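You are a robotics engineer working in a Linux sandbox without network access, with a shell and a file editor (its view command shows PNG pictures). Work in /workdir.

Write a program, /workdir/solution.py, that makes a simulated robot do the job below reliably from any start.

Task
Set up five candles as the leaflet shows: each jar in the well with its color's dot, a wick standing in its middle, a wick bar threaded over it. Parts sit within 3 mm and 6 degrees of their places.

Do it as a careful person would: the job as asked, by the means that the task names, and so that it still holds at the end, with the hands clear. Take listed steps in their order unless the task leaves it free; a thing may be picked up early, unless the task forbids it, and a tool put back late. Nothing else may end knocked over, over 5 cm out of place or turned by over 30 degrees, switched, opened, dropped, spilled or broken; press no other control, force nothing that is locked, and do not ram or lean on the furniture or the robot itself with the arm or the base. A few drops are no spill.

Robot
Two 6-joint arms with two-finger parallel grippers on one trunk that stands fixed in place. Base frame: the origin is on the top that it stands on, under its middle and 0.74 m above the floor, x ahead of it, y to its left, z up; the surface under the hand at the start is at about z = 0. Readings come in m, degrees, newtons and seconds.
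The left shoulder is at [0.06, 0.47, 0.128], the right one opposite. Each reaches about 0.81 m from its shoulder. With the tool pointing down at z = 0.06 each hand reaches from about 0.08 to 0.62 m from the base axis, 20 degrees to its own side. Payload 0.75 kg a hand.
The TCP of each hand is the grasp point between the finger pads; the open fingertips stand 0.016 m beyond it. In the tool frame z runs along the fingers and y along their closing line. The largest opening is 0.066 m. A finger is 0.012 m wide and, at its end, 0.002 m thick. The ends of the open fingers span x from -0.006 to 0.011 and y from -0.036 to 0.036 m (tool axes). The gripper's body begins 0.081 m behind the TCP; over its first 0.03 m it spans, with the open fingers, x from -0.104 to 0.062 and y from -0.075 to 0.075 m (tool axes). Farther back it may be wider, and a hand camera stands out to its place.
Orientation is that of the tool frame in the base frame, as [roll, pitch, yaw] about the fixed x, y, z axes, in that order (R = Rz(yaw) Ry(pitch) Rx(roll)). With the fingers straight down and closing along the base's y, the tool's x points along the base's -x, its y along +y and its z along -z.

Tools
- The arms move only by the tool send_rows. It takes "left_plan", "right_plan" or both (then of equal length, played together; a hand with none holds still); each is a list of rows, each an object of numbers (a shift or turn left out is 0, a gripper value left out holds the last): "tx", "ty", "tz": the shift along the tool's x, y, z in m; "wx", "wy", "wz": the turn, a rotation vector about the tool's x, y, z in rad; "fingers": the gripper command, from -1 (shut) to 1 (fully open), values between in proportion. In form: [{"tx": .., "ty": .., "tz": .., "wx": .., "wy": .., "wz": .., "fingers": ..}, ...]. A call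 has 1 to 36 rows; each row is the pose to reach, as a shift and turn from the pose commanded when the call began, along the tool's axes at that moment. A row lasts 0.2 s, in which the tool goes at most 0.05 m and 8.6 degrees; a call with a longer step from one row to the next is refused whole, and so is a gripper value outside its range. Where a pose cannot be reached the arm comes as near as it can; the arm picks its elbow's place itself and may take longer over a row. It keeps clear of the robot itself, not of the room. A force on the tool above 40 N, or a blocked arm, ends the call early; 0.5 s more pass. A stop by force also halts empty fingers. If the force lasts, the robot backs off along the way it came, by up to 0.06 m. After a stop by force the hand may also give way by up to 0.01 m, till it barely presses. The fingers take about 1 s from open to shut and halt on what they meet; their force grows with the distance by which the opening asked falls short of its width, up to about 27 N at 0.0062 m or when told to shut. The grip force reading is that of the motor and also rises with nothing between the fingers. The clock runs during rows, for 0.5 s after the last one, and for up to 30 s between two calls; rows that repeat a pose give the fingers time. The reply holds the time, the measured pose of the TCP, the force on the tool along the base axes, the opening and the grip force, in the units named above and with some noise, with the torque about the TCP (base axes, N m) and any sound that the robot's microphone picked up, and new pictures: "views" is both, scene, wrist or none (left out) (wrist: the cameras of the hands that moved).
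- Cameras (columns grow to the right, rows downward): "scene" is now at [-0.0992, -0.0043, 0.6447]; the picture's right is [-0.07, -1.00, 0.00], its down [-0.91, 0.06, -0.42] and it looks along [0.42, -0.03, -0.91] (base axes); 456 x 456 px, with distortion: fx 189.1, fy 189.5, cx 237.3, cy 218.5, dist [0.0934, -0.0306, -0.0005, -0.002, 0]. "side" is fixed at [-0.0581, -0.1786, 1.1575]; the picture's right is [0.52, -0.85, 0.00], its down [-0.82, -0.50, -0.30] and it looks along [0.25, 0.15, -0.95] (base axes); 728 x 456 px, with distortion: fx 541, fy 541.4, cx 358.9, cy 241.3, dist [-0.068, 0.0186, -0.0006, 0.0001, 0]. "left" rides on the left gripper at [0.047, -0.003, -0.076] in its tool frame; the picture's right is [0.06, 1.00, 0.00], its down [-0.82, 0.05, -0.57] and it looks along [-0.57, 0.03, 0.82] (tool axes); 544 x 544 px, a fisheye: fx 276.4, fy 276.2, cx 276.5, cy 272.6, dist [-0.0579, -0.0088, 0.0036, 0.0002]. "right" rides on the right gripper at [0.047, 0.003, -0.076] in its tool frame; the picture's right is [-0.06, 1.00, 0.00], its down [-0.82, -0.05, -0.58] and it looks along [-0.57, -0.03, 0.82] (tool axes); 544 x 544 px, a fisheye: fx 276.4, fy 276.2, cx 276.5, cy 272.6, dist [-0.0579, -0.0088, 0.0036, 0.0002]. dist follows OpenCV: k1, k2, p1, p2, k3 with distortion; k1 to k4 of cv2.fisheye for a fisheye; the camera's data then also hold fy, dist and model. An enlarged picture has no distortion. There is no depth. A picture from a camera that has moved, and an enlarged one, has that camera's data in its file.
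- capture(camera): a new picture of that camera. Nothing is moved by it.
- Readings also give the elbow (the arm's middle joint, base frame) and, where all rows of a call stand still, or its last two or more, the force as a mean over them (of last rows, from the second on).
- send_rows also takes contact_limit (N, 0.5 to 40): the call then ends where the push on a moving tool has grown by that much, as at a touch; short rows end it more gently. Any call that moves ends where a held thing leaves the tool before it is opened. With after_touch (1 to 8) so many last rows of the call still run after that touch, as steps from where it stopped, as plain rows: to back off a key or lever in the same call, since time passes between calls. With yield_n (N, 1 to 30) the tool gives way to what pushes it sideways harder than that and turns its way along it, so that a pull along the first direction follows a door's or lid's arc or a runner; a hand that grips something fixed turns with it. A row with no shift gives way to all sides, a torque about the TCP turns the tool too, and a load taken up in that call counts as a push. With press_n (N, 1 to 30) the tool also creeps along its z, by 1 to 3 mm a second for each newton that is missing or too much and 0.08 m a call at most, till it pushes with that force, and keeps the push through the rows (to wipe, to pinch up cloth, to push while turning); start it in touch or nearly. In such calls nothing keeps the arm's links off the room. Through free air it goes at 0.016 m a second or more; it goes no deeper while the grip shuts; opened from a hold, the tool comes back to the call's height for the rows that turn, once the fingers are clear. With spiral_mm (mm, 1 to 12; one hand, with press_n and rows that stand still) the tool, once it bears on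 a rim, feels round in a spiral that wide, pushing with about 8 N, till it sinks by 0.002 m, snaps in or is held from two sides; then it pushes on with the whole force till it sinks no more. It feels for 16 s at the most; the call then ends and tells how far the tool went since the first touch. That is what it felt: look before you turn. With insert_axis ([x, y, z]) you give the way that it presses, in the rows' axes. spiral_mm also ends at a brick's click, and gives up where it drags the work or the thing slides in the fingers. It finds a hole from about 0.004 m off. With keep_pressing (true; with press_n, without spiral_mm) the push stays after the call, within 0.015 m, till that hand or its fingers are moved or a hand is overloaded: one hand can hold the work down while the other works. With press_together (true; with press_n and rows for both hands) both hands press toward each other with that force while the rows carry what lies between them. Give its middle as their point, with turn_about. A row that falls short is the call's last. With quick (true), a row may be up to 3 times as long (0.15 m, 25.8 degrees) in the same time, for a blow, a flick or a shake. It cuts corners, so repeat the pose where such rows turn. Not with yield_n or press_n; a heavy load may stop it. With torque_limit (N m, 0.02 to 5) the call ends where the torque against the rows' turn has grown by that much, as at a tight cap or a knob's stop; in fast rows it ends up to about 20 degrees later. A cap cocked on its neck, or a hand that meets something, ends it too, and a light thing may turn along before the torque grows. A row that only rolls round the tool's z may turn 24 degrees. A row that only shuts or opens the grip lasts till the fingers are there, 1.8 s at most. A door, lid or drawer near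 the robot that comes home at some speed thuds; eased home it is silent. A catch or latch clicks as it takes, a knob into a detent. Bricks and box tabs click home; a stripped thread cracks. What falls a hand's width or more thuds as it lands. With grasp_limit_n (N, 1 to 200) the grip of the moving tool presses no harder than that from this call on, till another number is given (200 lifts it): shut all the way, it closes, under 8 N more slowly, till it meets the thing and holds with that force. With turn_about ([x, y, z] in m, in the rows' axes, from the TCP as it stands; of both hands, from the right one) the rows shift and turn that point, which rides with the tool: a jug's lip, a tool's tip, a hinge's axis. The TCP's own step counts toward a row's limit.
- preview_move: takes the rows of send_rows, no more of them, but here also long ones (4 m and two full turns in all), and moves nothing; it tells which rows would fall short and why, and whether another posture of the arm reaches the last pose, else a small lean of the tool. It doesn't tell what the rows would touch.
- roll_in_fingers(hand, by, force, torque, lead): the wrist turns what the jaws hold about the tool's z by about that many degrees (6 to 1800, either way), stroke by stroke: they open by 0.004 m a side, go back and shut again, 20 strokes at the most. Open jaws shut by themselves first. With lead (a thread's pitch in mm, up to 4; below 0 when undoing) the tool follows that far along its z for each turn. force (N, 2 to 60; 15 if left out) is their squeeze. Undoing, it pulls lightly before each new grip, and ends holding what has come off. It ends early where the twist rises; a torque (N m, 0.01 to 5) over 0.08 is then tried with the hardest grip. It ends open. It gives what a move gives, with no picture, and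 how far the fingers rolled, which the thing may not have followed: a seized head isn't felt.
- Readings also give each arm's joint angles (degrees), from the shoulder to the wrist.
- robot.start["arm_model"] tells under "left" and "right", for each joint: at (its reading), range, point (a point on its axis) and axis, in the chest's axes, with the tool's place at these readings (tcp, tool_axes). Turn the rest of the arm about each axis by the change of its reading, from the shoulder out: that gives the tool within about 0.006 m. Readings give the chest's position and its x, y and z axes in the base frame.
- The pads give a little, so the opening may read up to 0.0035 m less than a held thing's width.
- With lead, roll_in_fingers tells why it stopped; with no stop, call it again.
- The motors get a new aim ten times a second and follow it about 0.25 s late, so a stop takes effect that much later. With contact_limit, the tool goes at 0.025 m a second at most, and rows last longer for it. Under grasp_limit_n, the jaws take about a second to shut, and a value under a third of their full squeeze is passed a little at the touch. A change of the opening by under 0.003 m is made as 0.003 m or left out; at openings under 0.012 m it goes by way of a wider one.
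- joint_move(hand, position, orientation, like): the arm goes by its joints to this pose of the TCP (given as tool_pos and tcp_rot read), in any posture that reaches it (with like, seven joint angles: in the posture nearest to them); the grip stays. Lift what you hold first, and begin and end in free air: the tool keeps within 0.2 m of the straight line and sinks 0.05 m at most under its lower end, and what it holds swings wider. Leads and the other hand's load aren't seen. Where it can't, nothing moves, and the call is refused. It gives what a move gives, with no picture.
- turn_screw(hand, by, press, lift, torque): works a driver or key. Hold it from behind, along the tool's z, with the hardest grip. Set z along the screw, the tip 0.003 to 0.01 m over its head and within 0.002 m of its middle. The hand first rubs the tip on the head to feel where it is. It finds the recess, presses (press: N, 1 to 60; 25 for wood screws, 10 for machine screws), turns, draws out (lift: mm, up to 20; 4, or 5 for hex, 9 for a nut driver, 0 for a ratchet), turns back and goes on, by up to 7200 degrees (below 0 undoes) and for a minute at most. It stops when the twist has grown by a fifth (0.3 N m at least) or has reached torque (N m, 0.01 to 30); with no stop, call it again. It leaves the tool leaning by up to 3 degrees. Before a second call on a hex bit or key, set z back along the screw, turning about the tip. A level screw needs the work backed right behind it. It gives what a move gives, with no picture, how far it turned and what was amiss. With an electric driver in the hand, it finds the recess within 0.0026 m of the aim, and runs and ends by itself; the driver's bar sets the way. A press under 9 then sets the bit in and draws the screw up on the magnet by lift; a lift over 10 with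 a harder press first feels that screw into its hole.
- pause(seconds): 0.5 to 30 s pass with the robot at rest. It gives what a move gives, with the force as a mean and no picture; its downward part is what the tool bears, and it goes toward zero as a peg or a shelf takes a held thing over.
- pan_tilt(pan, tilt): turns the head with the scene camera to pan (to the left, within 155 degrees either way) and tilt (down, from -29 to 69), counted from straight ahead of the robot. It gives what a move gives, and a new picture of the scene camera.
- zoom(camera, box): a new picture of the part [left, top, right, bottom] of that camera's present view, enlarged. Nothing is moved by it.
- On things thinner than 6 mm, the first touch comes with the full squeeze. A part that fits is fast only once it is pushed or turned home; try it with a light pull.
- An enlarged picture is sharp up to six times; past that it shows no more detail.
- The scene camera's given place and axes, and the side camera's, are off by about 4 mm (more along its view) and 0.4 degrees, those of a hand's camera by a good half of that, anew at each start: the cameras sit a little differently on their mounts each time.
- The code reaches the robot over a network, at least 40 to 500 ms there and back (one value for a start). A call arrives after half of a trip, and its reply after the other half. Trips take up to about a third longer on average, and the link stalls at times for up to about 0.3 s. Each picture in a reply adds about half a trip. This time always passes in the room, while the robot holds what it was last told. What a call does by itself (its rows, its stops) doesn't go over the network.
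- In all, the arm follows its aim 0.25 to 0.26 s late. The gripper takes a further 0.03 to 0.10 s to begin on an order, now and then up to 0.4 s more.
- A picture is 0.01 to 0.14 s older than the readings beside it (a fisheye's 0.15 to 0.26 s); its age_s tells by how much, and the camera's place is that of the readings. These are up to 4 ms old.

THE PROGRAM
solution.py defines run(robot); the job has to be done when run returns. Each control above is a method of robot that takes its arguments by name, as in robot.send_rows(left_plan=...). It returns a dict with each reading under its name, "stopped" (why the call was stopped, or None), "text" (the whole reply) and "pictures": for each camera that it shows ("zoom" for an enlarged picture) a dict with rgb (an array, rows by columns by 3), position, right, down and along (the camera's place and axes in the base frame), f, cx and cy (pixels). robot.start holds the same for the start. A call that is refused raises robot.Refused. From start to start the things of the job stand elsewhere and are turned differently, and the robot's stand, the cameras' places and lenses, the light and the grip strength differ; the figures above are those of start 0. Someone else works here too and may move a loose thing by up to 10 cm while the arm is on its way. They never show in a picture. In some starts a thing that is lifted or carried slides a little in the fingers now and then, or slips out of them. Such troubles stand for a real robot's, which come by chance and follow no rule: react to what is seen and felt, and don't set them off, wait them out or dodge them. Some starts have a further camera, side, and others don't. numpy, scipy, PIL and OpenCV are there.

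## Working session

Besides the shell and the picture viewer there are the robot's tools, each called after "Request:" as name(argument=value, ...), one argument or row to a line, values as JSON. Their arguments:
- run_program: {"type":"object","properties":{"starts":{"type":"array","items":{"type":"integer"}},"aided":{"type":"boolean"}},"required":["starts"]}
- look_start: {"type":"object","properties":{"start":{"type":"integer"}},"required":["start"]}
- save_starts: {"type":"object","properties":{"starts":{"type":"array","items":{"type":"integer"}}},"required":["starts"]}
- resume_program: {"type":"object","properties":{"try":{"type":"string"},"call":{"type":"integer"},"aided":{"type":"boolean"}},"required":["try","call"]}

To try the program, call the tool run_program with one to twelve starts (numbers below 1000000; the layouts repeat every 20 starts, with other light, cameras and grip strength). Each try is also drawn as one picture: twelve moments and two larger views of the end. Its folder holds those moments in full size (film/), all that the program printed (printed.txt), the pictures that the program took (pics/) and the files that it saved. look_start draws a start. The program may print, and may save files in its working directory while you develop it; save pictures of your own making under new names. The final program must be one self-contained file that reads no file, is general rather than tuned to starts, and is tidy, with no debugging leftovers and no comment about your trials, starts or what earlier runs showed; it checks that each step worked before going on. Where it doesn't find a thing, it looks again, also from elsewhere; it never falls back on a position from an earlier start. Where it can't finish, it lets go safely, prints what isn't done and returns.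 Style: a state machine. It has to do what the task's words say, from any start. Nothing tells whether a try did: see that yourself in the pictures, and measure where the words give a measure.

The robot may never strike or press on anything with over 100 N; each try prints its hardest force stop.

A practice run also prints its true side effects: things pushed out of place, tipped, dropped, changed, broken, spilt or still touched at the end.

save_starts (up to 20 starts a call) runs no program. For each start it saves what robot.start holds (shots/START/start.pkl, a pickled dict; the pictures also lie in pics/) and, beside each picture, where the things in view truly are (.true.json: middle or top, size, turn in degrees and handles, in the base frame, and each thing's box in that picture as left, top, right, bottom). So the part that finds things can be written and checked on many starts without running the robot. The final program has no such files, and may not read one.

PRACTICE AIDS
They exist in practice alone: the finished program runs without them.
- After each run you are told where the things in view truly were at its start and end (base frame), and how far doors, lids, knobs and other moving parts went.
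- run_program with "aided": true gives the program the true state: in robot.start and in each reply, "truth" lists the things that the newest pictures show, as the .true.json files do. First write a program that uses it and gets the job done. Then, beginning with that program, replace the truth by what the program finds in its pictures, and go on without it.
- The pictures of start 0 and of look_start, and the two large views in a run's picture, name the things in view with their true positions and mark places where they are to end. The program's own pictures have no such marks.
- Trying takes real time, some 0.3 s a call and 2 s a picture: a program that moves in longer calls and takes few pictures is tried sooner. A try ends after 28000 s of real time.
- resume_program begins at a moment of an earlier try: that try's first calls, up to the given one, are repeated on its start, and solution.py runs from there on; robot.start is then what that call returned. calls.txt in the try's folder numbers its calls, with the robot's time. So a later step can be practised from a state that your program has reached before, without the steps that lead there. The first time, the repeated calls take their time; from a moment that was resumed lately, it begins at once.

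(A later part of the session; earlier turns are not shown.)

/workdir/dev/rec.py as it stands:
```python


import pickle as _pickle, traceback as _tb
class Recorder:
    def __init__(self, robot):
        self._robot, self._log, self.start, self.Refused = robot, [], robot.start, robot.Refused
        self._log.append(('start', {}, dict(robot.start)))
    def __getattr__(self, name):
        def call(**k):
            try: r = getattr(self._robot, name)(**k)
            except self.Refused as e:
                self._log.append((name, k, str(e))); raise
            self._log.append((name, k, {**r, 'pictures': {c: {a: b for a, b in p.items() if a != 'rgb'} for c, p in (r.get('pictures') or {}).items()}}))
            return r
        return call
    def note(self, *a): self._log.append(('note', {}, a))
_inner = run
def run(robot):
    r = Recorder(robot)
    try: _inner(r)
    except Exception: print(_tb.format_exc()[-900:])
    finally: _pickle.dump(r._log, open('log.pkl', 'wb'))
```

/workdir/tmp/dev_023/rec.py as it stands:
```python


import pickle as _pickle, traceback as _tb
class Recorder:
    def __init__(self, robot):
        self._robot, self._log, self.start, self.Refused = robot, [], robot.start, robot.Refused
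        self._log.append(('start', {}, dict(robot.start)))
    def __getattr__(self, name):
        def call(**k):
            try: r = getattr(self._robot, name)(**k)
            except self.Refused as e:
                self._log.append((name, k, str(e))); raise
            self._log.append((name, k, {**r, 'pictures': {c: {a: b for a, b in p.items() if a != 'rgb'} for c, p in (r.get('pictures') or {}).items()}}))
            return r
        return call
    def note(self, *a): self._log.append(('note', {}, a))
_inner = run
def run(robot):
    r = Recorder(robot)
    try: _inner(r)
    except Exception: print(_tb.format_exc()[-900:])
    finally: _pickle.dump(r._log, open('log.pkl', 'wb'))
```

```bash
cd /workdir && ls dev tmp | head -100 && wc -l dev/p*.py && cat dev/build.sh dev/final.sh
```

```text
dev:
arm0.py
base.py
build.sh
final.sh
g.py
kin.py
p1_geometry.py
p2_view.py
p3_parts.py
p4_hand.py
p5_arm.py
p6_things.py
p7_plan.py
p8_job.py
rec.py
v0.py
x_askew.py
x_exp.py
x_knock.py
x_lay.py
x_near.py
x_ramp.py

tmp:
a.png
a1.py
a10.py
a11.py
a12.py
a13.py
a14.py
a15.py
a16.py
a17.py
a18.py
a19.py
a2.py
a20.py
a21.py
a22.py
a23.py
a24.py
a25.py
a26.py
a27.py
a28.py
a29.py
a3.py
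a30.py
a31.py
a4.py
a5.py
a6.py
a7.py
a8.py
a9.py
acc.pkl
b.png
b1.py
b10.py
b11.py
b12.py
b13.py
b14.py
b2.py
b3.py
b4.py
b5.py
b6.py
b7.py
b8.py
b9.py
c1.py
c10.py
c11.py
c2.py
c3.py
c4.py
c5.py
c6.py
c7.py
c8.py
c9.py
dev_023
dev_026
ds.py
dv.py
jl.py
m1.py
m10.py
m11.py
m2.py
m3.py
m4.py
m5.py
m6.py
m7.py
m8.py
m9.py
  124 dev/p1_geometry.py
  238 dev/p2_view.py
  165 dev/p3_parts.py
   38 dev/p4_hand.py
  279 dev/p5_arm.py
  381 dev/p6_things.py
  178 dev/p7_plan.py
  548 dev/p8_job.py
 1951 total
#!/bin/sh
cd /workdir/dev; cat p[1-9]_*.py $1 rec.py > ../solution.py; python3 -m py_compile ../solution.py
#!/bin/sh
cd /workdir/dev; cat p[1-9]_*.py | grep -v 'self.robot.note(' | python3 -c "import sys; print(sys.stdin.read().rstrip())" > ../solution.py; python3 -m py_compile ../solution.py
```

```bash
cd /workdir && cat dev/p6_things.py
```

```text
# ---------------------------------------------------------------- the things on the table

PAD = np.array([0.002, 0, 0.008])
SLATE_BOXES = [((SLATE_FAR - SLATE_NEAR) / 2, SLATE_HALF, 0, SLATE_TOP)]
HOLDER_BOXES = [(HOLDER_L, HOLDER_W, 0, HOLDER_H)]
LEAFLET_BOXES = [(LEAFLET_W * (1 - k / 12), LEAFLET_L, 0.004, LEAFLET_H * (k + 1) / 12) for k in range(12)]
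POLE_BOXES = [(0, 0, 0.055, 0.03), (0, 0, 0.04, 1)]
ARM_BASE_BOXES = [(0, 0, 0.115, 0.03), (0, 0, 0.075, 0.08), (0, 0, 0.065, 0.16)]


class Thing:
    """Something at the pose T that fills upright boxes: half length, half width, rounding and height of each."""

    def __init__(self, T, boxes):
        self.T, self.boxes = T, boxes

    @property
    def place(self):
        return self.T[:3, 3]

    @property
    def core(self):
        """Points well within it."""
        length, width, _, height = self.boxes[0]
        shares = grid(np.linspace(-0.95, 0.95, 20), np.linspace(-0.7, 0.7, 5), [0.7])
        return apply(self.T, shares * (length, width, height))

    def blocks(self):
        """For each box its middle, its direction, its size and its top."""
        return [(*self.place[:2], *unit(self.T[:2, 0]), *box[:3], self.place[2] + box[3]) for box in self.boxes]


class Part(Thing):
    """A part of a candle. Its frame has the origin in the middle of its foot.

    It is gripped at grip_height by fingers that come from the distance clear and keep hover off the table.
    In a candle its foot is at the height seat, and it is free to move sideways from the height entry on.
    A fit of the quality good shows that it is where it was known to be; to find it anew takes the quality sure.
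    """

    turns, tilts, rolls, hover, heavy = range(0, 360, 15), (0, 10, 20, 30), (0,), 0.002, False

    def __init__(self, T=np.eye(4)):
        self.T = T

    @property
    def lying(self):
        return bool(lean(self.T) > 45)

    @property
    def body(self):
        return apply(self.T, self.points)

    @property
    def core(self):
        return (self.body + self.middle(self.T)) / 2

    def middle(self, T):
        return apply(T, self.height / 2 * UP)

    def blocks(self):
        if lean(self.T) < 3:
            return super().blocks()
        middle, size, angle = cv2.minAreaRect(self.body[:, :2].astype(np.float32))
        return [(*middle, *about('z', angle)[:2, 0], *np.divide(size, 2), 0, self.body[:, 2].max())]

    def resting(self, middle, yaw=0.0, tilt=0.0, base=0.0):
        """The pose on a level base, with the middle over a place and the top leaning toward the heading yaw."""
        R = about('z', yaw) @ about('y', tilt)
        return pose((*(middle - self.height / 2 * R[:, 2])[:2], base - (self.points @ R[2]).min()), R)

    def grips(self, lying):
        """Each grip's tilt and roll, and the tool's pose in the part's frame."""
        tilts = [side * tilt for tilt in (45, 55, 70, 90, 110) for side in (1, -1)] if lying else self.tilts
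        return [(tilt, roll, pose(self.grip_height * UP, about('x', roll)) @ tool_pose((0, 0, 0), 0, tilt) @ pose(-PAD))
                for roll in self.rolls for tilt in tilts]

    def between_pads(self, held):
        """The pose in the tool's frame into which the shutting fingers bring the part."""
        axis, gripped = unit(held[:3, 2] * (1, 0, 1)), apply(held, self.grip_height * UP) * (1, 0, 1)
        return pose(gripped - self.grip_height * axis, np.column_stack([np.cross((0, 1, 0), axis), (0, 1, 0), axis]))

    def fit_in(self, view, frame, guess, *search):
        """A fit of the part near a guess, with the search told in the axes of some other frame."""
        M = inv(frame) @ guess
        fit = locate(view, frame, mounted(M, self.outline(guess)), *search)
        fit.T = fit.T @ M
        return fit

    def fit(self, view, guess, reach=0.012, tries=3):
        """A fit of the part, as it rests on something, within reach of a guess."""
        frame = pose((*self.middle(guess)[:2], apply(guess, self.points)[:, 2].min()))
        play = 0.1 if 3 < lean(guess) < 80 else 0.012
        return self.fit_in(view, frame, guess, [0.01, 0.01, 0.002, play, play, 0.1],
                           twists(x=(reach, 0.0008), y=(reach, 0.0008)), tries, 1.2, (4, 3, 2, 2))

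    def fit_seat(self, view, seat):
        return self.fit(view, seat, 0.003)

    def fit_held(self, view, guess):
        """A fit of the part between the pads, where it can slide and swing."""
        frame = guess @ pose(self.grip_height * UP)
        stayed, aside = self.fit_in(view, frame, guess, self.play, twists(), 1, 1.2, (3, 2, 2)), self.play[0] / 3
        slides = twists(x=(4 * aside, aside), z=(0.009, 0.0005), ry=(0.18, 0.015)) - (0, 0, 0.003, 0, 0, 0)
        slid = self.fit_in(view, frame, guess, self.play, slides, 6)
        near = slid if slid.quality > stayed.quality + 0.03 else stayed
        if near.quality > self.good:
            return near
        slides = twists(x=(12 * aside, aside), z=(0.015, 0.001), ry=(0.5, 0.025)) - (0, 0, 0.009, 0, 0, 0)
        play = np.multiply(self.play, (6, 1, 6, 1, 10, 1))
        far = self.fit_in(view, frame, guess, play, slides, 8, 2, (6, 4, 3, 2, 2))
        return far if far.quality > near.quality + 0.15 else near

    def sits(self, fit, seat, slack=0.0):
        """Whether a fit, whose quality may fall short by slack, shows the part on its seat."""
        twisted = abs(wrap(heading(fit.T[:3, 0]) - heading(seat[:3, 0]), 180)) if len(self.turns) == 2 else 0
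        return (fit.quality > self.good - slack and max(lean(fit.T), twisted) < 4
                and np.linalg.norm(fit.T[:3, 3] + self.height * fit.T[:3, 2] - seat[:3, 3] - self.height * UP) < 0.003)


class Jar(Part):
    boxes, height, flat, heavy = [(0, 0, JAR_R, JAR_H)], JAR_H, 90, True
    points = np.vstack([ring(z * UP, radius, 16)[0]
                        for z, radius in ((0, JAR_R / 2), (0, JAR_R), (JAR_H / 2, JAR_R), (JAR_H, JAR_R))])
    width, opening, grip_height, clear = 2 * JAR_R, FULL_OPENING, 0.044, 0.04
    seat, entry = WELL_FLOOR, SLATE_TOP + 0.02
    play, good, sure = [0.003, 0.001, 0.003, 0.01, 0.04, 1e-4], 0.58, 0.6

    def __init__(self, colour):
        super().__init__()
        self.colour, self.name, self.examined = colour, colour + ' jar', False

    def outline(self, T):
        return lambda eye: jar_outline(eye, sunk=0.005 < T[2, 3] < SLATE_TOP - 0.002 and lean(T) < 20)

    def fit_held(self, view, guess):
        return super().fit_held(view.tinted(), guess)

    def fit_sunk(self, view, seat):
        """A fit of the jar in a well, where it sits or is cocked on the rim."""
        sitting = self.fit(view, seat, 0.002)
        rough = best_of(self.fit(view, self.resting(seat[:3, 3], yaw, tilt, WELL_FLOOR), 0.004, 1)
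                        for yaw in range(0, 360, 24) for tilt in (10, 16))
        cocked = self.fit(view, rough.T, 0.002)
        return sitting if self.sits(sitting, seat) and sitting.quality > cocked.quality - 0.08 else cocked

    def tell_ends(self, view):
        """Tells the plain foot of the lying jar from its glinting mouth. False if the view shows neither."""
        eye = apply(inv(self.T), view.T[:3, 3])
        end = JAR_H * (eye[2] > JAR_H / 2)
        disc = view.pixels(apply(self.T, grid(*[np.linspace(-0.013, 0.013, 18)] * 2, [end])))
        if abs(unit(eye - end * UP)[2]) < 0.25 or not view.sees(disc).all():
            return False
        slope = np.linalg.norm(np.dstack(np.gradient(view.smooth, axis=(0, 1))), axis=-1)
        if (sample(slope, disc).mean() > 4.5) != (end > 0):
            self.T = self.T @ pose(JAR_H * UP, about('x', 180))
        return True


class Wick(Part):
    name = 'wick'
    boxes, height, flat = [(0, 0, TAB_R, TAB_H), (0, 0, 0.005, WICK_H)], WICK_H, 95
    points = np.vstack([ring((0, 0, 0), TAB_R, 12)[0]]
                       + [ring(z * UP, WICK_R, 4)[0] for z in np.linspace(0, WICK_H, 7)])
    width, opening, grip_height, clear, hover = 2 * WICK_R, 0.024, WICK_H - 0.014, 0.032, 0.0
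    seat, entry = WELL_FLOOR + JAR_FLOOR, WELL_FLOOR + JAR_H + 0.015
    play, good, sure = [0.0001, 0.001, 0.003, 0.02, 0.05, 1e-4], 0.62, 0.7

    def outline(self, T):
        return wick_outline

    def vetted(self, view, fit):
        """The fit, marked down unless the picture is paler on its stem than beside that and beyond its tip."""
        tip, facing = wick_tip(apply(inv(fit.T), view.T[:3, 3]))
        across, onward = 2.2 * WICK_R * facing.T[:2]
        stem = np.linspace(0.035 * UP, tip, 12)
        on, left, right, beyond = (sample(view.smooth, view.pixels(apply(fit.T, points))).min(1) for points in
                                   (stem, stem + across, stem - across, [tip + onward, tip + 1.4 * onward]))
        shown = np.clip(min(np.median(on - np.maximum(left, right)), on[-2] - beyond.min()) / 30, 0, 1)
        fit.quality, fit.merit = fit.quality * (1 + shown) / 2, fit.merit - 50 * (1 - shown)
        return fit

    def fit(self, view, *search):
        return self.vetted(view, super().fit(view, *search))

    def fit_seat(self, view, seat):
        """A fit of the wick in a jar, where it stands upright or askew, or leans on the rim."""
        rim = seat[:3, 3] + (JAR_H - JAR_FLOOR) * UP
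        view = view.without([Jar.points + rim - JAR_H * UP], 1, [ring(rim, JAR_INNER, 24)[0]])
        fits = [self.fit(view, seat, 0.003)]
        if not self.sits(fits[0], seat):
            fits.append(self.fit(view, seat, 0.015))
            fits += [self.fit(view, seat @ twist(x), 0.004, 1) for x in twists(rx=(0.24, 0.06), ry=(0.24, 0.06))]
            swings = twists(y=(0.002, 0.001), z=(0.0045, 0.0015), rx=(0.24, 0.03), ry=(0.14, 0.035))
            for yaw in range(0, 360, 12):
                rest = pose(rim, about('z', yaw)) @ pose((JAR_INNER - WICK_R, 0, 0), about('y', 31))
                fit = self.fit_in(view, rest, rest @ pose(-0.058 * UP), [0.0003, 0.003, 0.002, 0.1, 0.1, 1e-4], swings)
                fits.append(self.vetted(view, fit))
        fit = best_of(fits)
        fit.T = pose(fit.place, turn_to(fit.T[:3, 2]))
        return fit


class Bar(Part):
    name = 'bar'
    boxes, height = [(BAR_L, BAR_W, 0, BAR_H)], BAR_H
    points = grid(np.linspace(-BAR_L, BAR_L, 9), [-BAR_W, BAR_W], [0, BAR_H])
    turns, tilts, rolls = (0, 180), (0, 10, 20, 28, 35), (0, 11, -11, 18, -18)
    width, opening, grip_height, clear = 2 * BAR_W, 0.028, 0.0125, 0.025
    seat, entry = WELL_FLOOR + JAR_H - BAR_FOOT, WELL_FLOOR + JAR_FLOOR + WICK_H + 0.012
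    play, good, sure = [0.003, 0.001, 0.002, 0.03, 0.05, 0.03], 0.75, 0.8

    def outline(self, T):
        return bar_outline

    def pierced(self, view):
        """Whether a view shows a stem, paler than the wood, that stands out of the bar's hole."""
        pale, steps = view.smooth.min(-1) / (view.smooth.max(-1) + 20), np.arange(-0.002, 0.0021, 0.0005)
        stems = grid(steps, steps, BAR_H + np.linspace(0.004, 0.02, 8)).reshape(-1, 8, 3)
        wood = grid(np.linspace(-0.03, 0.03, 9), [-0.005, 0.005], [BAR_H])
        stems, wood = (sample(pale, view.pixels(apply(self.T, points))) for points in (stems, wood))
        return stems.min(1).max() > 1.19 * np.median(wood)


STAGES = (Jar, Wick, Bar)


class Table:
    """What is known of the things on the table."""

    def __init__(self, arms, slate, colours):
        self.slate, self.colours = slate, colours
        self.plate = Thing(slate @ pose(((SLATE_NEAR + SLATE_FAR) / 2, 0, 0)), SLATE_BOXES)
        self.fixtures = [self.plate, Thing(pose(), POLE_BOXES)]
        self.fixtures += [Thing(pose(arm.shoulder * (1, 1, 0)), ARM_BASE_BOXES) for arm in arms]
        self.holder, self.leaflets, self.loose, self.placed = None, [], [], {}
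        self.bare, self.doubts = False, []

    @property
    def parts(self):
        return self.loose + list(self.placed.values())

    @property
    def things(self):
        return [thing for thing in self.fixtures + [self.holder] + self.leaflets + self.parts if thing]

    def seat(self, kind, well):
        return self.slate @ pose((0, well_place(well)[1], kind.seat))

    def nearest_well(self, place):
        return min(range(5), key=lambda well: apart(place, self.seat(Jar, well)[:3, 3]))

    def on_slate(self, place):
        x, y, _ = apply(inv(self.plate.T), place)
        return abs(x) < SLATE_BOXES[0][0] and abs(y) < SLATE_HALF

    def is_bare(self, place, radius):
        """Whether nothing but the table's top has been seen around a place."""
        cells = np.rint((np.vstack([place, ring(place, radius, 12)[0]])[:, :2] - TABLE_AREA[0]) / 0.01).astype(int)
        return bool(self.bare[tuple(np.clip(cells, 0, np.subtract(self.bare.shape, 1)).T)].mean() > 0.9)

    def missing(self):
        """One new part for each of those whose place is not known."""
        names = Counter(part.name for part in self.parts)
        return ([Jar(colour) for colour in self.colours if not names[colour + ' jar']]
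                + [kind() for kind in (Wick, Bar) for _ in range(5 - names[kind.name])])

    def past_parts(self, view):
        """The view without what jars and bars hide."""
        return view.without([part.body for part in self.parts if not isinstance(part, Wick)], 4)

    def forget(self, thing):
        gone = [thing]
        if thing is self.holder:
            self.holder, gone = None, [part for part in self.loose if isinstance(part, Wick)]
        self.loose = [part for part in self.loose if part not in gone]
        self.placed = {task: part for task, part in self.placed.items() if part not in gone}

    def reopen(self, task):
        """Counts a part that was in place among the loose ones again."""
        self.loose.append(self.placed.pop(task))

    def refit(self, part, view):
        """A fit of a part near where it is thought to be."""
        seat = self.seat(Wick, self.nearest_well(part.place))
        if isinstance(part, Wick) and not part.lying and apart(part.place, seat[:3, 3]) < JAR_INNER:
            return part.fit_seat(view, seat)
        return part.fit(view, part.T)

    def vanished(self, view):
        """The things in whose places a view from the head shows the bare table. Wicks are too thin to tell."""
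        bare = view.paint('table')
        self.bare = np.maximum(Overhead(view, 0, 0.01).take(bare) > 0.5, self.bare)
        return [thing for thing in [self.plate, self.holder] + self.loose if thing and not isinstance(thing, Wick)
                and sample(bare, view.pixels(thing.core)).mean() > (0.4 if isinstance(thing, Part) else 0.15)]

    def slate_stays(self, view):
        spread = [0.002, 0.002, 0.001, 0.002, 0.002, 0.01]
        fit = Fit(self.past_parts(view), self.slate, slate_outline, spread, (4, 3, 2, 2))
        return fit.quality > 0.45 and apart(fit.place, self.slate[:3, 3]) < 0.004

    def survey(self, views):
        """Takes note of what some views of the whole table show."""
        for thing in [thing for view in views for thing in self.vanished(view)]:
            self.forget(thing)
        self.find_holder(views)
        self.leaflets = self.leaflets or [Thing(T, LEAFLET_BOXES) for T in find_leaflets(views[-1])]
        self.discover(views)

    def find_holder(self, views):
        size = (HOLDER_L, HOLDER_W, HOLDER_H)
        fits = [fit for view in views for fit in find_blocks(view, 'dark wood', size, holder_outline, 1)]
        fit = best_of(fits) if fits else None
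        if fit and fit.quality > 0.6 and not (self.holder and apart(fit.place, self.holder.place) < 0.006):
            self.forget(self.holder)
            self.holder = Thing(on_level(fit.T), HOLDER_BOXES)

    def discover(self, views):
        """Looks for the missing parts in some views: first for standing ones, then for fallen ones."""
        if not self.holder:
            self.find_holder(views)
        for fallen in (False, True):
            for sought in {part.name: part for part in self.missing()}.values():
                search = {Jar: self.jar_fits, Wick: self.wick_fits, Bar: self.bar_fits}[type(sought)]
                fits = [fit for view in views for fit in search(view, sought, fallen)]
                for fit in sorted(fits, key=lambda fit: -fit.merit):
                    part = next((part for part in self.missing() if part.name == sought.name), None)
                    if part and fit.quality > part.sure and self.is_new(part, fit.T, fit.quality > 0.88):
                        part.T = fit.T if lean(fit.T) > 3 else upright(fit.T)
                        self.loose.append(part)

    def is_new(self, part, T, certain=True):
        """Whether a part seen at T is none of the known ones nor, if uncertain, one looked for there in vain."""
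        def near(others):
            return sum(name == part.name and apart(part.middle(T), place) < 0.015 for name, place in others)

        known = [(other.name, other.middle(other.T)) for other in self.parts]
        return not near(known) and (certain or near(self.doubts) < 2)

    def jar_fits(self, view, jar, fallen):
        for blob in find_blobs(view, jar.colour):
            for base in (0, SLATE_TOP):
                place = view.at_height(jar.middle(blob), base + JAR_H / 2)
                seat = self.seat(Jar, self.nearest_well(place))
                if base and apart(place, seat[:3, 3]) < 0.02:
                    yield jar.fit_sunk(view, seat)
                if self.on_slate(place) == (base > 0):
                    fit = jar.fit(view, jar.resting(place, base=base), 0.018)
                    if fallen:
                        rough = best_of(jar.fit(view, jar.resting(place, yaw, tilt, base), 0.014, 1)
                                        for yaw in range(0, 360, 15) for tilt in (20, jar.flat))
                        other = jar.fit(view, rough.T, 0.004)
                        yield other if other.quality > fit.quality + 0.12 else fit
                    elif fit.quality > 0.65 and apart(fit.place, seat[:3, 3]) > 0.009:
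                        yield fit

    def wick_fits(self, view, wick, fallen):
        if not fallen:
            for T in [self.holder.T @ pose((k * HOLDER_PITCH, 0, HOLDER_FLOOR)) for k in range(-2, 3) if self.holder]:
                if self.is_new(wick, T) and stem_seen(view, T) > 0.6:
                    yield wick.fit(view, T, 0.005)
            for kind, well in self.placed:
                if kind is Jar and (Wick, well) not in self.placed:
                    yield wick.fit_seat(view, self.seat(Wick, well))
            return
        view = view.without([part.body for part in self.parts], 4)
        standing, lying = find_stems(view)
        yield from (wick.fit(view, T, 0.006) for T in standing if self.is_bare(T[:3, 3], 0.02))
        for T in lying:
            base = SLATE_TOP * self.on_slate(T[:3, 3])
            if base or self.is_bare(T[:3, 3], 0.03):
                guesses = [wick.resting(T[:3, 3], heading(T[:3, 0]) + yaw, wick.flat, base) for yaw in (0, 180)]
                yield best_of(wick.fit(view, guess) for guess in guesses)

    def bar_fits(self, view, bar, fallen):
        for base in (SLATE_TOP, Bar.seat) if fallen else (0,):
            for fit in find_blocks(view, 'light wood', (BAR_L, BAR_W, BAR_H), bar_outline, 9, base):
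                if self.on_slate(fit.place) == fallen:
                    yield fit
```

```bash
cd /workdir && cat dev/p8_job.py
```

```text
# ---------------------------------------------------------------- the job

class Job:
    """A state machine: each state is a method that returns the next one."""

    # For each look of a hand at the slate: the swing, the tilt, the height, and the shift along the slate.
    SLATE_STANDS = ((0, 15, 0.29, 0), (-45, 0, 0.25, 0), (45, 10, 0.25, 0.08), (0, 25, 0.23, 0.2))

    def __init__(self, robot):
        self.robot, self.arms = robot, [Arm(robot, side) for side in ('left', 'right')]
        self.wide = self.head = self.table = self.planner = None
        self.arm = self.part = self.move = self.task = self.taken = self.held = self.target = None
        self.failures, self.troubles, self.tries, self.rounds, self.reviews = Counter(), 0, 0, 0, 0
        self.searched, self.last_lost, self.handled = False, None, False

    def run(self):
        state = self.prepare
        while state:
            self.robot.note('state', state.__name__, self.part and self.part.name, self.arm and self.arm.side, self.task and self.task[1])
            try:
                state = state()
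            except (Trouble, self.robot.Refused) as trouble:
                print(f'{state.__name__}: {trouble}')
                self.troubles += 1
                state = self.recover if self.troubles < 7 else self.give_up if self.troubles < 9 else None
        undone = [f'{kind.__name__.lower()} {well + 1}' for kind in STAGES for well in range(5)
                  if not self.table or (kind, well) not in self.table.placed]
        print('Not done, counted from the left: ' + ', '.join(undone) if undone else 'All five candles are set up.')

    # -- looking

    def zoom(self, centre, half):
        """An enlarged view from the head of a square around a place."""
        corners = self.wide.pixels(np.asarray(centre) + grid([-half, half], [-half, half], [0]))
        size = self.wide.usable.shape[0] - 1
        reach = min(np.ptp(corners, axis=0).max(), size) / 2
        middle = np.clip((corners.min(0) + corners.max(0)) / 2, reach, size - reach)
        box = [int(v) for v in (*(middle - reach), *(middle + reach))]
        view = View(self.robot.zoom(camera='scene', box=box)['pictures']['zoom'])
        view.T = self.head @ view.given
        self.robot.note('view', view.T, None, None, None)
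        return view

    def watch(self):
        """Finds again, from the head, the loose parts that someone has moved."""
        view = View(self.robot.capture(camera='scene')['pictures']['scene'])
        view.T = self.head @ view.given
        for thing in self.table.vanished(view):
            if thing is self.table.plate:
                raise Trouble('the slate has been moved')
            if self.held is None or thing is not self.part:
                self.lose(thing, self.zoom(thing.place, 0.17))

    def lose(self, thing, *views):
        """Gives up what is known of a thing, and looks for it in some views."""
        self.searched, self.last_lost = False, thing.place
        self.table.forget(thing)
        self.table.discover(views)
        self.robot.note('lose', getattr(thing, 'name', 'holder'), thing.T, [(p.name, p.T) for p in self.table.loose[-1:]], len(self.table.missing()))

    def doubt(self, part, *views):
        """Loses a part that may have been something else than it seemed."""
        self.table.doubts.append((part.name, part.middle(part.T)))
        self.lose(part, *views)

    def look(self, arm):
        """A view from the hand. Where it shows the slate well, the arm is placed in the world by that."""
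        arm.drift, slate = np.eye(4), self.table.slate
        view = arm.look()
        if self.held is not None:
            self.part.T = arm.tool @ self.held
        clear = self.table.past_parts(arm.past_hand(view))
        if len(arm.sightings) < 3:
            limit = np.radians(4 if arm.sightings else 8)
            turns = twists(rx=(limit, 0.0105), ry=(limit, 0.0105), rz=(limit, 0.035))[:, 3:]
            turns = turns @ view.T[:3, :3].T @ slate[:3, :3]
            moves = np.c_[np.cross(apply(inv(slate), view.T[:3, 3]), turns), turns]
            fit = locate(clear, slate, slate_outline, [0.02] * 3 + [0.1] * 3, moves, 2, 3, (10, 8, 5, 3, 2, 2))
        else:
            fit = Fit(clear, slate, slate_outline, [0.002] * 3 + [0.006] * 3, (8, 5, 3, 2, 2))
        self.robot.note('slate', arm.side, fit.quality, fit.matched.sum(), twist_of(inv(slate) @ fit.T))
        if fit.matched.sum() > max(30, 0.7 * fit.seen.sum()) or fit.matched.sum() > max(50, 0.45 * fit.seen.sum()):
            arm.drift = slate @ inv(arm.learn(view, fit, slate))
            view.T = arm.tool @ arm.mount()
        self.robot.note('view', view.T, arm.mount(), arm.opening, arm.drift)
        return view

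    def glance(self, arm):
        return arm.past_hand(self.look(arm))

    def glances(self, stands):
        """One view after the other from those of some pairs of an arm and a pose that have room."""
        for arm, T in stands:
            if arm.solve(T) is not None and Space(self.table.things).room(arm, T, hand_points(FULL_OPENING)) > 0.03:
                self.make_way(arm)
                self.travel(arm, T, FULL_OPENING)
                yield self.glance(arm)

    def see_held(self):
        """Measures how the part lies in the hand, and gives a view of what lies behind it."""
        arm, part = self.arm, self.part
        view = self.look(arm)
        fit = part.fit_held(view, arm.tool @ self.held)
        self.robot.note('held', fit.quality, fit.T, arm.tool @ self.held, arm.opening)
        if fit.quality < 0.45 or not self.holding():
            raise Trouble(f'the {part.name} is not seen in the hand')
        part.T, self.held = fit.T, inv(arm.tool) @ fit.T
        return arm.past_hand(view).without([part.body])

    def sight(self):
        """Looks at the part to be taken. True if it is about where it was thought to be, and still to be moved."""
        part, thought, view = self.part, self.part.T, self.glance(self.arm)
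        return (not self.seated(view) and self.refind(view)
                and apart(part.place, thought[:3, 3]) < 0.01 and part.T[:3, 2] @ thought[:3, 2] > 0.98)

    def refind(self, view):
        """Measures the part's pose anew in a view. If it is not there, it is lost."""
        part = self.part
        fit = self.table.refit(part, view)
        self.robot.note('near', fit.quality, fit.T, part.T)
        if fit.quality < part.good:
            self.doubt(part, view)
            return False
        part.T = fit.T if lean(fit.T) > 3 else upright(fit.T)
        return True

    def seated(self, view):
        """Whether a view shows the part on its seat. The task is then done, unless a bar has missed its wick."""
        part, table, seat = self.part, self.table, self.table.seat(*self.task)
        if not self.suits(part, self.task) or apart(part.place, seat[:3, 3]) > 0.02:
            return False
        fit = part.fit_seat(view, seat)
        self.robot.note('check', fit.quality, way(seat, fit.T))
        if not part.sits(fit, seat):
            return False
        part.T = on_level(fit.T, part.seat)
        if isinstance(part, Bar) and not part.pierced(view):
            print('check: no wick stands out of the bar')
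            self.blame()
            table.reopen((Wick, self.task[1]))
        else:
            table.forget(part)
            table.placed[self.task], self.troubles = part, 0
        return True

    # -- moving

    def holding(self):
        return self.held is not None and self.arm.opening > max(self.part.width - 0.0045, 0.0008)

    def travel(self, arm, goal, opening=None):
        arm.drift, points = np.eye(4), hand_points(max(arm.opening, opening or 0))
        carried = self.part if self.held is not None and arm is self.arm else None
        if carried:
            points = np.vstack([points, apply(self.held, carried.points)])
        space = Space(thing for thing in self.table.things if thing is not carried)
        arm.move(*space.route(arm, goal, points, 0.14 if self.table.missing() else 0), opening=opening)

    def park(self, *arms):
        for arm in arms:
            if np.linalg.norm(way(arm.tool, arm.parking)[:3]) > 0.03:
                self.travel(arm, arm.parking)

    def make_way(self, arm):
        self.park(*(other for other in self.arms if other is not arm))

    def bring(self, T, speed):
        """Moves the held part to a pose."""
        self.arm.move(T @ inv(self.held), speed=speed)

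    def hover(self, goals, extra=0.0):
        """Brings the held part over the first goal that its grip allows, and makes that its target."""
        for goal in goals:
            rise = self.planner.rise(self.part, goal) + extra
            tool = self.planner.space(self.part, goal).hold(self.arm, self.part, goal, rise, inv(self.held))[1]
            if tool is not None:
                self.target = tool @ self.held
                return self.travel(self.arm, raised(tool, rise))
        raise Trouble(f'no place for the {self.part.name}')

    def height(self):
        """How far the held part is above its target."""
        return (self.arm.tool @ self.held)[2, 3] - self.target[2, 3]

    def align(self, goal, above, point=np.eye(4)):
        """Brings a point of the held part above a goal, from where it will sink right onto that."""
        for _ in range(4):
            self.arm.settle(goal, self.held @ point, above, 0.0007)
            self.see_held()
            miss = self.arm.miss(goal, self.held @ point, above)
            self.robot.note('align', miss)
            if np.hypot(*miss[:2]) < 0.0009 and abs(miss[2]) < 0.0025:
                break

    def let_go(self):
        arm, part = self.arm, self.part
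        T, self.held = arm.tool @ self.held, None
        part.T = pose((*T[:2, 3], self.target[2, 3]), self.target[:3, :3])
        arm.grip(part.opening)
        arm.move(arm.backed(arm.tool, part.clear + 0.01), speed=0.06)

    def again(self, state, why):
        self.tries += 1
        if self.tries > 4:
            raise Trouble(why)
        return state

    def blame(self):
        """Makes the move that has just failed dearer, and its task later."""
        if self.move:
            self.failures.update([self.task, (self.part.name, self.arm.side, self.move.tilt)])
            self.move = None

    # -- states: getting to know the table

    def prepare(self):
        for arm in self.arms:
            arm.anchor()
            arm.move(arm.drawn_in(raised(arm.tool, max(0.28 - arm.tool[2, 3], 0))), arm.parking, opening=FULL_OPENING)
        return self.orient

    def orient(self):
        """Finds the slate, which then tells where the cameras truly are, and the colours of its dots."""
        self.head = np.eye(4)
        for pan in (-10, 10, -30):
            self.wide = View(self.robot.pan_tilt(pan=pan, tilt=60)['pictures']['scene'])
            for rough in find_slate(self.wide):
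                view = self.zoom(rough.place, 0.24)
                for fit in find_slate(view):
                    dots = view.pixels(apply(fit.T, [well_place(well) + (DOT_X, 0, 0) for well in range(5)]))
                    colours = [COLOURS[k] for k in np.argmax([sample(view.paint(c), dots) for c in COLOURS], 0)]
                    if fit.quality > 0.5 and len(set(colours)) == 5:
                        self.table, self.head = Table(self.arms, on_level(fit.T), colours), on_level(fit.T) @ inv(fit.T)
                        self.planner = Planner(self.table, self.arms, self.failures)
                        return self.survey
        print('The slate with its five dots is not to be seen.')
        return None

    def survey(self):
        self.park(*self.arms)
        views = [self.zoom((0.29, y, 0), 0.27) for y in (0.2, -0.1, -0.42)]
        if not any(map(self.table.slate_stays, views)):
            return self.again(self.orient, 'the slate is not where it was')
        self.table.survey(views)
        self.robot.note('survey', self.table.slate, self.table.colours, [(p.name, p.T) for p in self.table.loose], [t.T for t in [self.table.holder] + self.table.leaflets if t])
        return self.calibrate

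    def calibrate(self):
        """Has each arm learn how far its readings are off, by looking at the slate from several sides."""
        slate = self.table.slate
        for arm in self.arms[::-1]:
            if len(arm.sightings) < 3:
                self.make_way(arm)
                self.travel(arm, tool_pose((0.22, 0.25 * arm.sign, 0.2), -50 * arm.sign), FULL_OPENING)
                arm.find_mount()
                along = np.clip(apply(inv(slate), arm.shoulder)[1], -0.12, 0.12)
                for swing, tilt, height, shift in self.SLATE_STANDS:
                    centre = apply(slate, (0, along + shift * (arm.sign < 0), 0))
                    self.travel(arm, arm.overlooking(centre, swing, tilt, height))
                    self.look(arm)
                if len(arm.sightings) < 3:
                    raise Trouble(f'the {arm.side} hand does not see the slate')
        return self.scan

    def scan(self):
        """Looks with the hands' cameras for the parts that the head does not see, first where one was lost."""
        stands = [(arm, tool_pose(arm.shoulder * (1, 1, 0) + about('z', yaw) @ (radius, 0, 0.17), yaw, 15))
                  for arm in self.arms for yaw, radius in grid(np.array([-100, -65, -30, 5]) * arm.sign, [0.22, 0.42])]
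        if self.last_lost is not None:
            stands.sort(key=lambda stand: apart(stand[1][:3, 3], self.last_lost))
            arm = min(self.arms, key=lambda arm: apart(arm.shoulder, self.last_lost))
            stands[:0] = [(arm, arm.overlooking(self.last_lost, swing, tilt, 0.24))
                          for swing, tilt in ((0, 0), (-60, 10), (60, 10))]
        for view in self.glances(stands if self.table.missing() else []):
            self.table.discover([view])
            if not self.table.missing():
                break
        self.searched = True
        return self.choose

    def examine(self):
        """Looks at an end of a fallen jar, to learn which way round it lies."""
        jar, stands = self.part, []
        middle, jar.examined = jar.middle(jar.T), True
        for arm in sorted(self.arms, key=lambda arm: apart(arm.shoulder, middle)):
            swing = wrap(heading(jar.T[:3, 2]) - heading(middle - arm.shoulder), 180)
            stands += [(arm, arm.overlooking(middle, swing + more, 22, 0.24)) for more in (0, -25, 25, 180)]
        for view in self.glances(stands):
            if not self.refind(view) or jar.tell_ends(view):
                break
        self.robot.note('ends', jar.name, jar.T, jar.T[:3, 2])
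        return self.choose

    def choose(self):
        """Picks the next move. A loose part on the slate goes first; then jars, wicks and bars have their turns."""
        table, self.move, self.rounds = self.table, None, self.rounds + 1
        self.watch()
        if table.missing() and not self.searched:
            return self.survey
        for part in table.loose:
            if isinstance(part, Jar) and part.lying and not part.examined:
                self.part = part
                return self.examine
        tasks = [(kind, well) for stage, kind in enumerate(STAGES) for well in range(5)
                 if (kind, well) not in table.placed and self.failures[kind, well] < 8
                 and (stage == 0 or (STAGES[stage - 1], well) in table.placed)]
        if not tasks or self.rounds > 100:
            return self.review
        tasks = [(kind, well) for kind, well in tasks if kind is tasks[0][0]]
        self.task = min(tasks, key=lambda task: self.failures[task] // 2)
        parts = [part for part in table.loose if self.suits(part, self.task)]
        strays = [part for part in table.loose if table.on_slate(part.middle(part.T))]
        if strays:
            stray = max(strays, key=lambda part: STAGES.index(type(part)))
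            own = [task for task in tasks if self.suits(stray, task)]
            if own:
                self.task, parts = min(own, key=lambda task: apart(table.seat(*task)[:3, 3], stray.place)), [stray]
            else:
                self.move = self.planner.aside(stray)
        if not self.move or not self.move.arm:
            self.move = self.planner.toward(parts, table.seat(*self.task))
        if not self.move.arm:
            self.move = self.planner.clearing(parts)
        if not self.move.arm:
            for part in parts:
                if part.lying:
                    self.doubt(part)
            self.failures[self.task] += 3
            self.move, self.searched = None, False
            return self.choose
        self.arm, self.part = self.move.arm, self.move.part
        self.robot.note('plan', self.part.name, self.arm.side, self.move.cost, self.part.T @ self.move.grasp, self.move.goal)
        return self.approach

    def suits(self, part, task):
        return isinstance(part, task[0]) and (not isinstance(part, Jar) or part.colour == self.table.colours[task[1]])

    # -- states: moving a part

    def approach(self):
        arm, part = self.arm, self.part
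        self.make_way(arm)
        self.travel(arm, arm.backed(part.T @ self.move.grasp, part.clear + STAND_OFF), part.opening)
        if not self.sight():
            return self.choose
        arm.move(arm.backed(part.T @ self.move.grasp, part.clear), speed=0.08)
        return self.take if self.sight() else self.choose

    def take(self):
        arm, part, self.handled = self.arm, self.part, True
        grasp = part.T @ self.move.grasp
        arm.settle(arm.backed(grasp, part.clear), within=0.002, height=0.008, tries=2)
        arm.learn_lag(*arm.move(grasp, speed=0.04))
        arm.settle(grasp, within=0.001, height=0.0015, tries=5)
        arm.grip(0, part.heavy)
        self.robot.note('gripped', arm.opening, arm.tool)
        self.taken = self.held = part.between_pads(inv(arm.tool) @ part.T)
        if not self.holding() or arm.opening > part.width + 0.002:
            self.held = None
            raise Trouble(f'the fingers have not shut on the {part.name}')
        return self.lift

    def lift(self):
        T = self.arm.tool @ self.held
        rise = self.planner.rise(self.part, T)
        if rise > 0.02 and 3 < lean(T) < 45:
            T = upright(T)
            self.bring(raised(T, 0.006), 0.03)
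        self.arm.move(self.arm.drawn_in(raised(T, rise) @ inv(self.held)), speed=0.05)
        self.see_held()
        if self.move and np.linalg.norm(way(self.taken, self.held)[:3]) > 0.012:
            raise Trouble(f'the {self.part.name} has slid in the fingers')
        return self.carry

    def carry(self):
        """Brings the part over its goal; if there is none, or the grip does not allow it, over a spot on the table."""
        self.watch()
        self.hover(([self.move.goal] if self.move else []) + self.planner.spots(self.part, self.part.place))
        self.tries = 0
        if not self.table.on_slate(self.target[:3, 3]):
            return self.put_down
        return {Jar: self.insert_jar, Wick: self.insert_wick, Bar: self.thread_bar}[type(self.part)]

    def put_down(self):
        self.see_held()
        self.arm.settle(raised(self.target, 0.006), self.held, within=0.003, tries=2)
        self.bring(raised(self.target, -0.0025), 0.015)
        self.let_go()
        self.troubles = 0
        return self.choose

    def insert_jar(self):
        depth = SLATE_TOP - WELL_FLOOR
        self.see_held()
        self.align(raised(self.target, depth + 0.0015), 0.0025)
        self.arm.sink(self.height() - depth + 0.0045, self.held[:3, 3])
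        self.robot.note('down', 0, way(self.target, self.arm.tool @ self.held), self.arm.aim - self.arm.q)
        if self.height() < depth - 0.0015:
            self.bring(raised(self.target, -0.003), 0.015)
            self.see_held()
        self.robot.note('down', 1, way(self.target, self.arm.tool @ self.held), self.arm.aim - self.arm.q)
        if self.height() < 0.003 and lean(self.part.T) < 3:
            return self.release
        self.bring(raised(self.target, depth + 0.012), 0.04)
        return self.again(self.insert_jar, 'the jar does not go into its well')

    def insert_wick(self):
        """Sets the tab into the jar floor's recess. It aims a little far: a tab on the near rim would look right."""
        jar = self.table.placed[Jar, self.task[1]]
        view = self.see_held()
        if not self.tries:
            seat = self.table.seat(Jar, self.task[1])
            fit = jar.fit(view, seat, 0.002)
            self.robot.note('jar', fit.quality, way(seat, fit.T))
            if jar.sits(fit, seat):
                off = fit.place - seat[:3, 3]
                jar.T[:2, 3] = seat[:2, 3] + off[:2] * 0.0009 / max(np.hypot(*off[:2]), 0.0009)
            self.target[:2, 3] = jar.place[:2] + 0.0004 * unit((jar.place - view.T[:3, 3])[:2])
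            self.bring(raised(self.target, 0.02), 0.05)
            self.see_held()
        self.align(raised(self.target, 0.002), 0.003)
        self.arm.sink(self.height() + 0.003, self.held[:3, 3])
        foot = self.see_held().at_height(self.part.place, Wick.seat + 0.001)
        self.robot.note('down', 0, way(self.target, self.arm.tool @ self.held), self.arm.aim - self.arm.q)
        self.robot.note('foot', foot - jar.place)
        if apart(foot, jar.place) < 0.0015 and self.height() < 0.002:
            return self.release
        self.target[:2, 3] += np.clip(0.35 * (jar.place - foot), -0.0007, 0.0007)[:2]
        self.bring(raised(self.target, 0.012), 0.04)
        return self.again(self.insert_wick, 'the wick does not come to the middle of its jar')

    def thread_bar(self):
        """Holds the bar aside to see the wick's tip, and then lowers its hole over that."""
        arm, wick, hole = self.arm, self.table.placed[Wick, self.task[1]], pose(BAR_FOOT * UP)
        high, seat = raised(self.target, Bar.entry - Bar.seat), self.table.seat(Wick, self.task[1])
        for T in sorted((high @ pose((0.03, y, 0)) @ inv(self.held) for y in (-0.022, 0.022)), key=arm.stretch):
            arm.move(arm.drawn_in(T), speed=0.06)
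            view = self.see_held()
            fit = wick.fit(view, wick.T, 0.003)
            self.robot.note('tip', fit.quality, apply(fit.T, WICK_H * UP) - apply(seat, WICK_H * UP), fit.T)
            if wick.sits(fit, seat):
                break
        else:
            self.table.reopen((Wick, self.task[1]))
            raise Trouble('the wick does not stand in its place')
        goal = pose(apply(fit.T, (WICK_H - 0.001) * UP), self.target[:3, :3])
        self.bring(raised(goal, 0.014) @ inv(hole), 0.05)
        self.align(goal, 0.0045, hole)
        aimed = self.held
        arm.sink(0.006 - way(self.part.T @ hole, goal)[2], (aimed @ hole)[:3, 3])
        self.see_held()
        self.robot.note('down', 0, way(goal, self.part.T @ hole), arm.aim - arm.q)
        swing = np.degrees(np.linalg.norm(way(aimed, self.held)[3:]))
        if swing > 10:
            raise Trouble('the bar has swung in the fingers')
        if swing < 2.5 and way(goal, self.part.T @ hole)[2] < -0.002:
            return self.seat_bar
        self.bring(high, 0.04)
        return self.again(self.thread_bar, 'the wick does not go through the bar')

    def seat_bar(self):
        self.target[:2, 3] = (self.table.placed[Jar, self.task[1]].place + self.table.seat(*self.task)[:3, 3])[:2] / 2
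        self.bring(raised(self.target, 0.01), 0.02)
        self.arm.settle(raised(self.target, BAR_FOOT), self.held, 0.003, 0.001, tries=4)
        self.bring(raised(self.target, -0.0008), 0.015)
        self.see_held()
        self.robot.note('down', 1, way(self.target, self.part.T), self.arm.aim - self.arm.q)
        if self.height() < 0.0025 and apart(self.part.place, self.target[:3, 3]) < 0.0016:
            return self.release
        return self.again(self.seat_bar, 'the bar does not sit on its jar')

    def release(self):
        self.let_go()
        return self.check

    def check(self):
        """Looks at the part from where the hand is and, if that leaves doubt, from above."""
        if self.seated(self.glance(self.arm)):
            return self.choose
        self.travel(self.arm, self.arm.overlooking(self.part.place, 0, 0, 0.23))
        view = self.glance(self.arm)
        if not self.seated(view):
            print(f'check: the {self.part.name} is not in its place')
            self.blame()
            self.lose(self.part, view)
        return self.choose

    # -- states: troubles and the end

    def recover(self):
        """Backs off. A part still held is put down; one that is gone from the hand is looked for."""
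        self.blame()
        arm = self.arm
        if self.holding():
            self.part.T = arm.tool @ self.held
            self.bring(raised(self.part.T, min(self.planner.rise(self.part, self.part.T), 0.015)), 0.04)
        elif arm:
            if self.held is not None:
                self.part.T, self.held = arm.tool @ self.held, None
                self.lose(self.part)
            if arm.opening < self.part.opening - 0.003:
                arm.grip(self.part.opening)
            arm.move(arm.drawn_in(raised(arm.tool, 0.04 if arm.tool[2, 3] < 0.2 else 0.005)), speed=0.06)
        for stopped in (arm for arm in self.arms if arm.stopped):
            stopped.anchor()
        if self.holding():
            return self.lift if self.troubles < 2 or self.troubles % 2 else self.shed
        return self.survey if self.table else self.prepare

    def shed(self):
        """Sets a part that lies badly in the hand on the table, as it was taken: the table's top then rights it."""
        self.held = self.taken
        self.arm.move(self.arm.drawn_in(raised(self.arm.tool, max(0.17 - self.arm.tool[2, 3], 0.005))), speed=0.06)
        self.hover(self.planner.spots(self.part, self.part.place), 0.13)
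        self.bring(raised(self.target, 0.04), 0.06)
        self.bring(self.target, 0.02)
        self.let_go()
        return self.choose

    def review(self):
        """Looks at the candles from the head, with the hands clear. What seems amiss is taken up again."""
        self.park(*self.arms)
        if not self.handled or self.reviews == 3:
            return None
        table, self.handled, self.reviews = self.table, False, self.reviews + 1
        count, topmost = len(table.placed), {well: kind for kind, well in table.placed}
        for well, kind in topmost.items():
            part, seat = table.placed[kind, well], table.seat(kind, well)
            fit = part.fit_seat(self.zoom(seat[:3, 3], 0.12), seat)
            self.robot.note('review', part.name, fit.quality, way(seat, fit.T))
            if not part.sits(fit, seat, 0.17):
                table.reopen((kind, well))
        return self.choose if len(table.placed) < count else None

    def give_up(self):
        """Sets down what is held where it is, and takes the hands away."""
        if self.holding():
            self.part.T = self.arm.tool @ self.held
            drop = min(self.planner.space(self.part, pose()).gap(self.part.body), self.part.body[:, 2].min())
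            self.target = raised(self.part.T, -drop)
            self.bring(self.target, 0.03)
            self.let_go()
        self.held = None
        self.park(*self.arms if self.table else [])


def run(robot):
    Job(robot).run()
```

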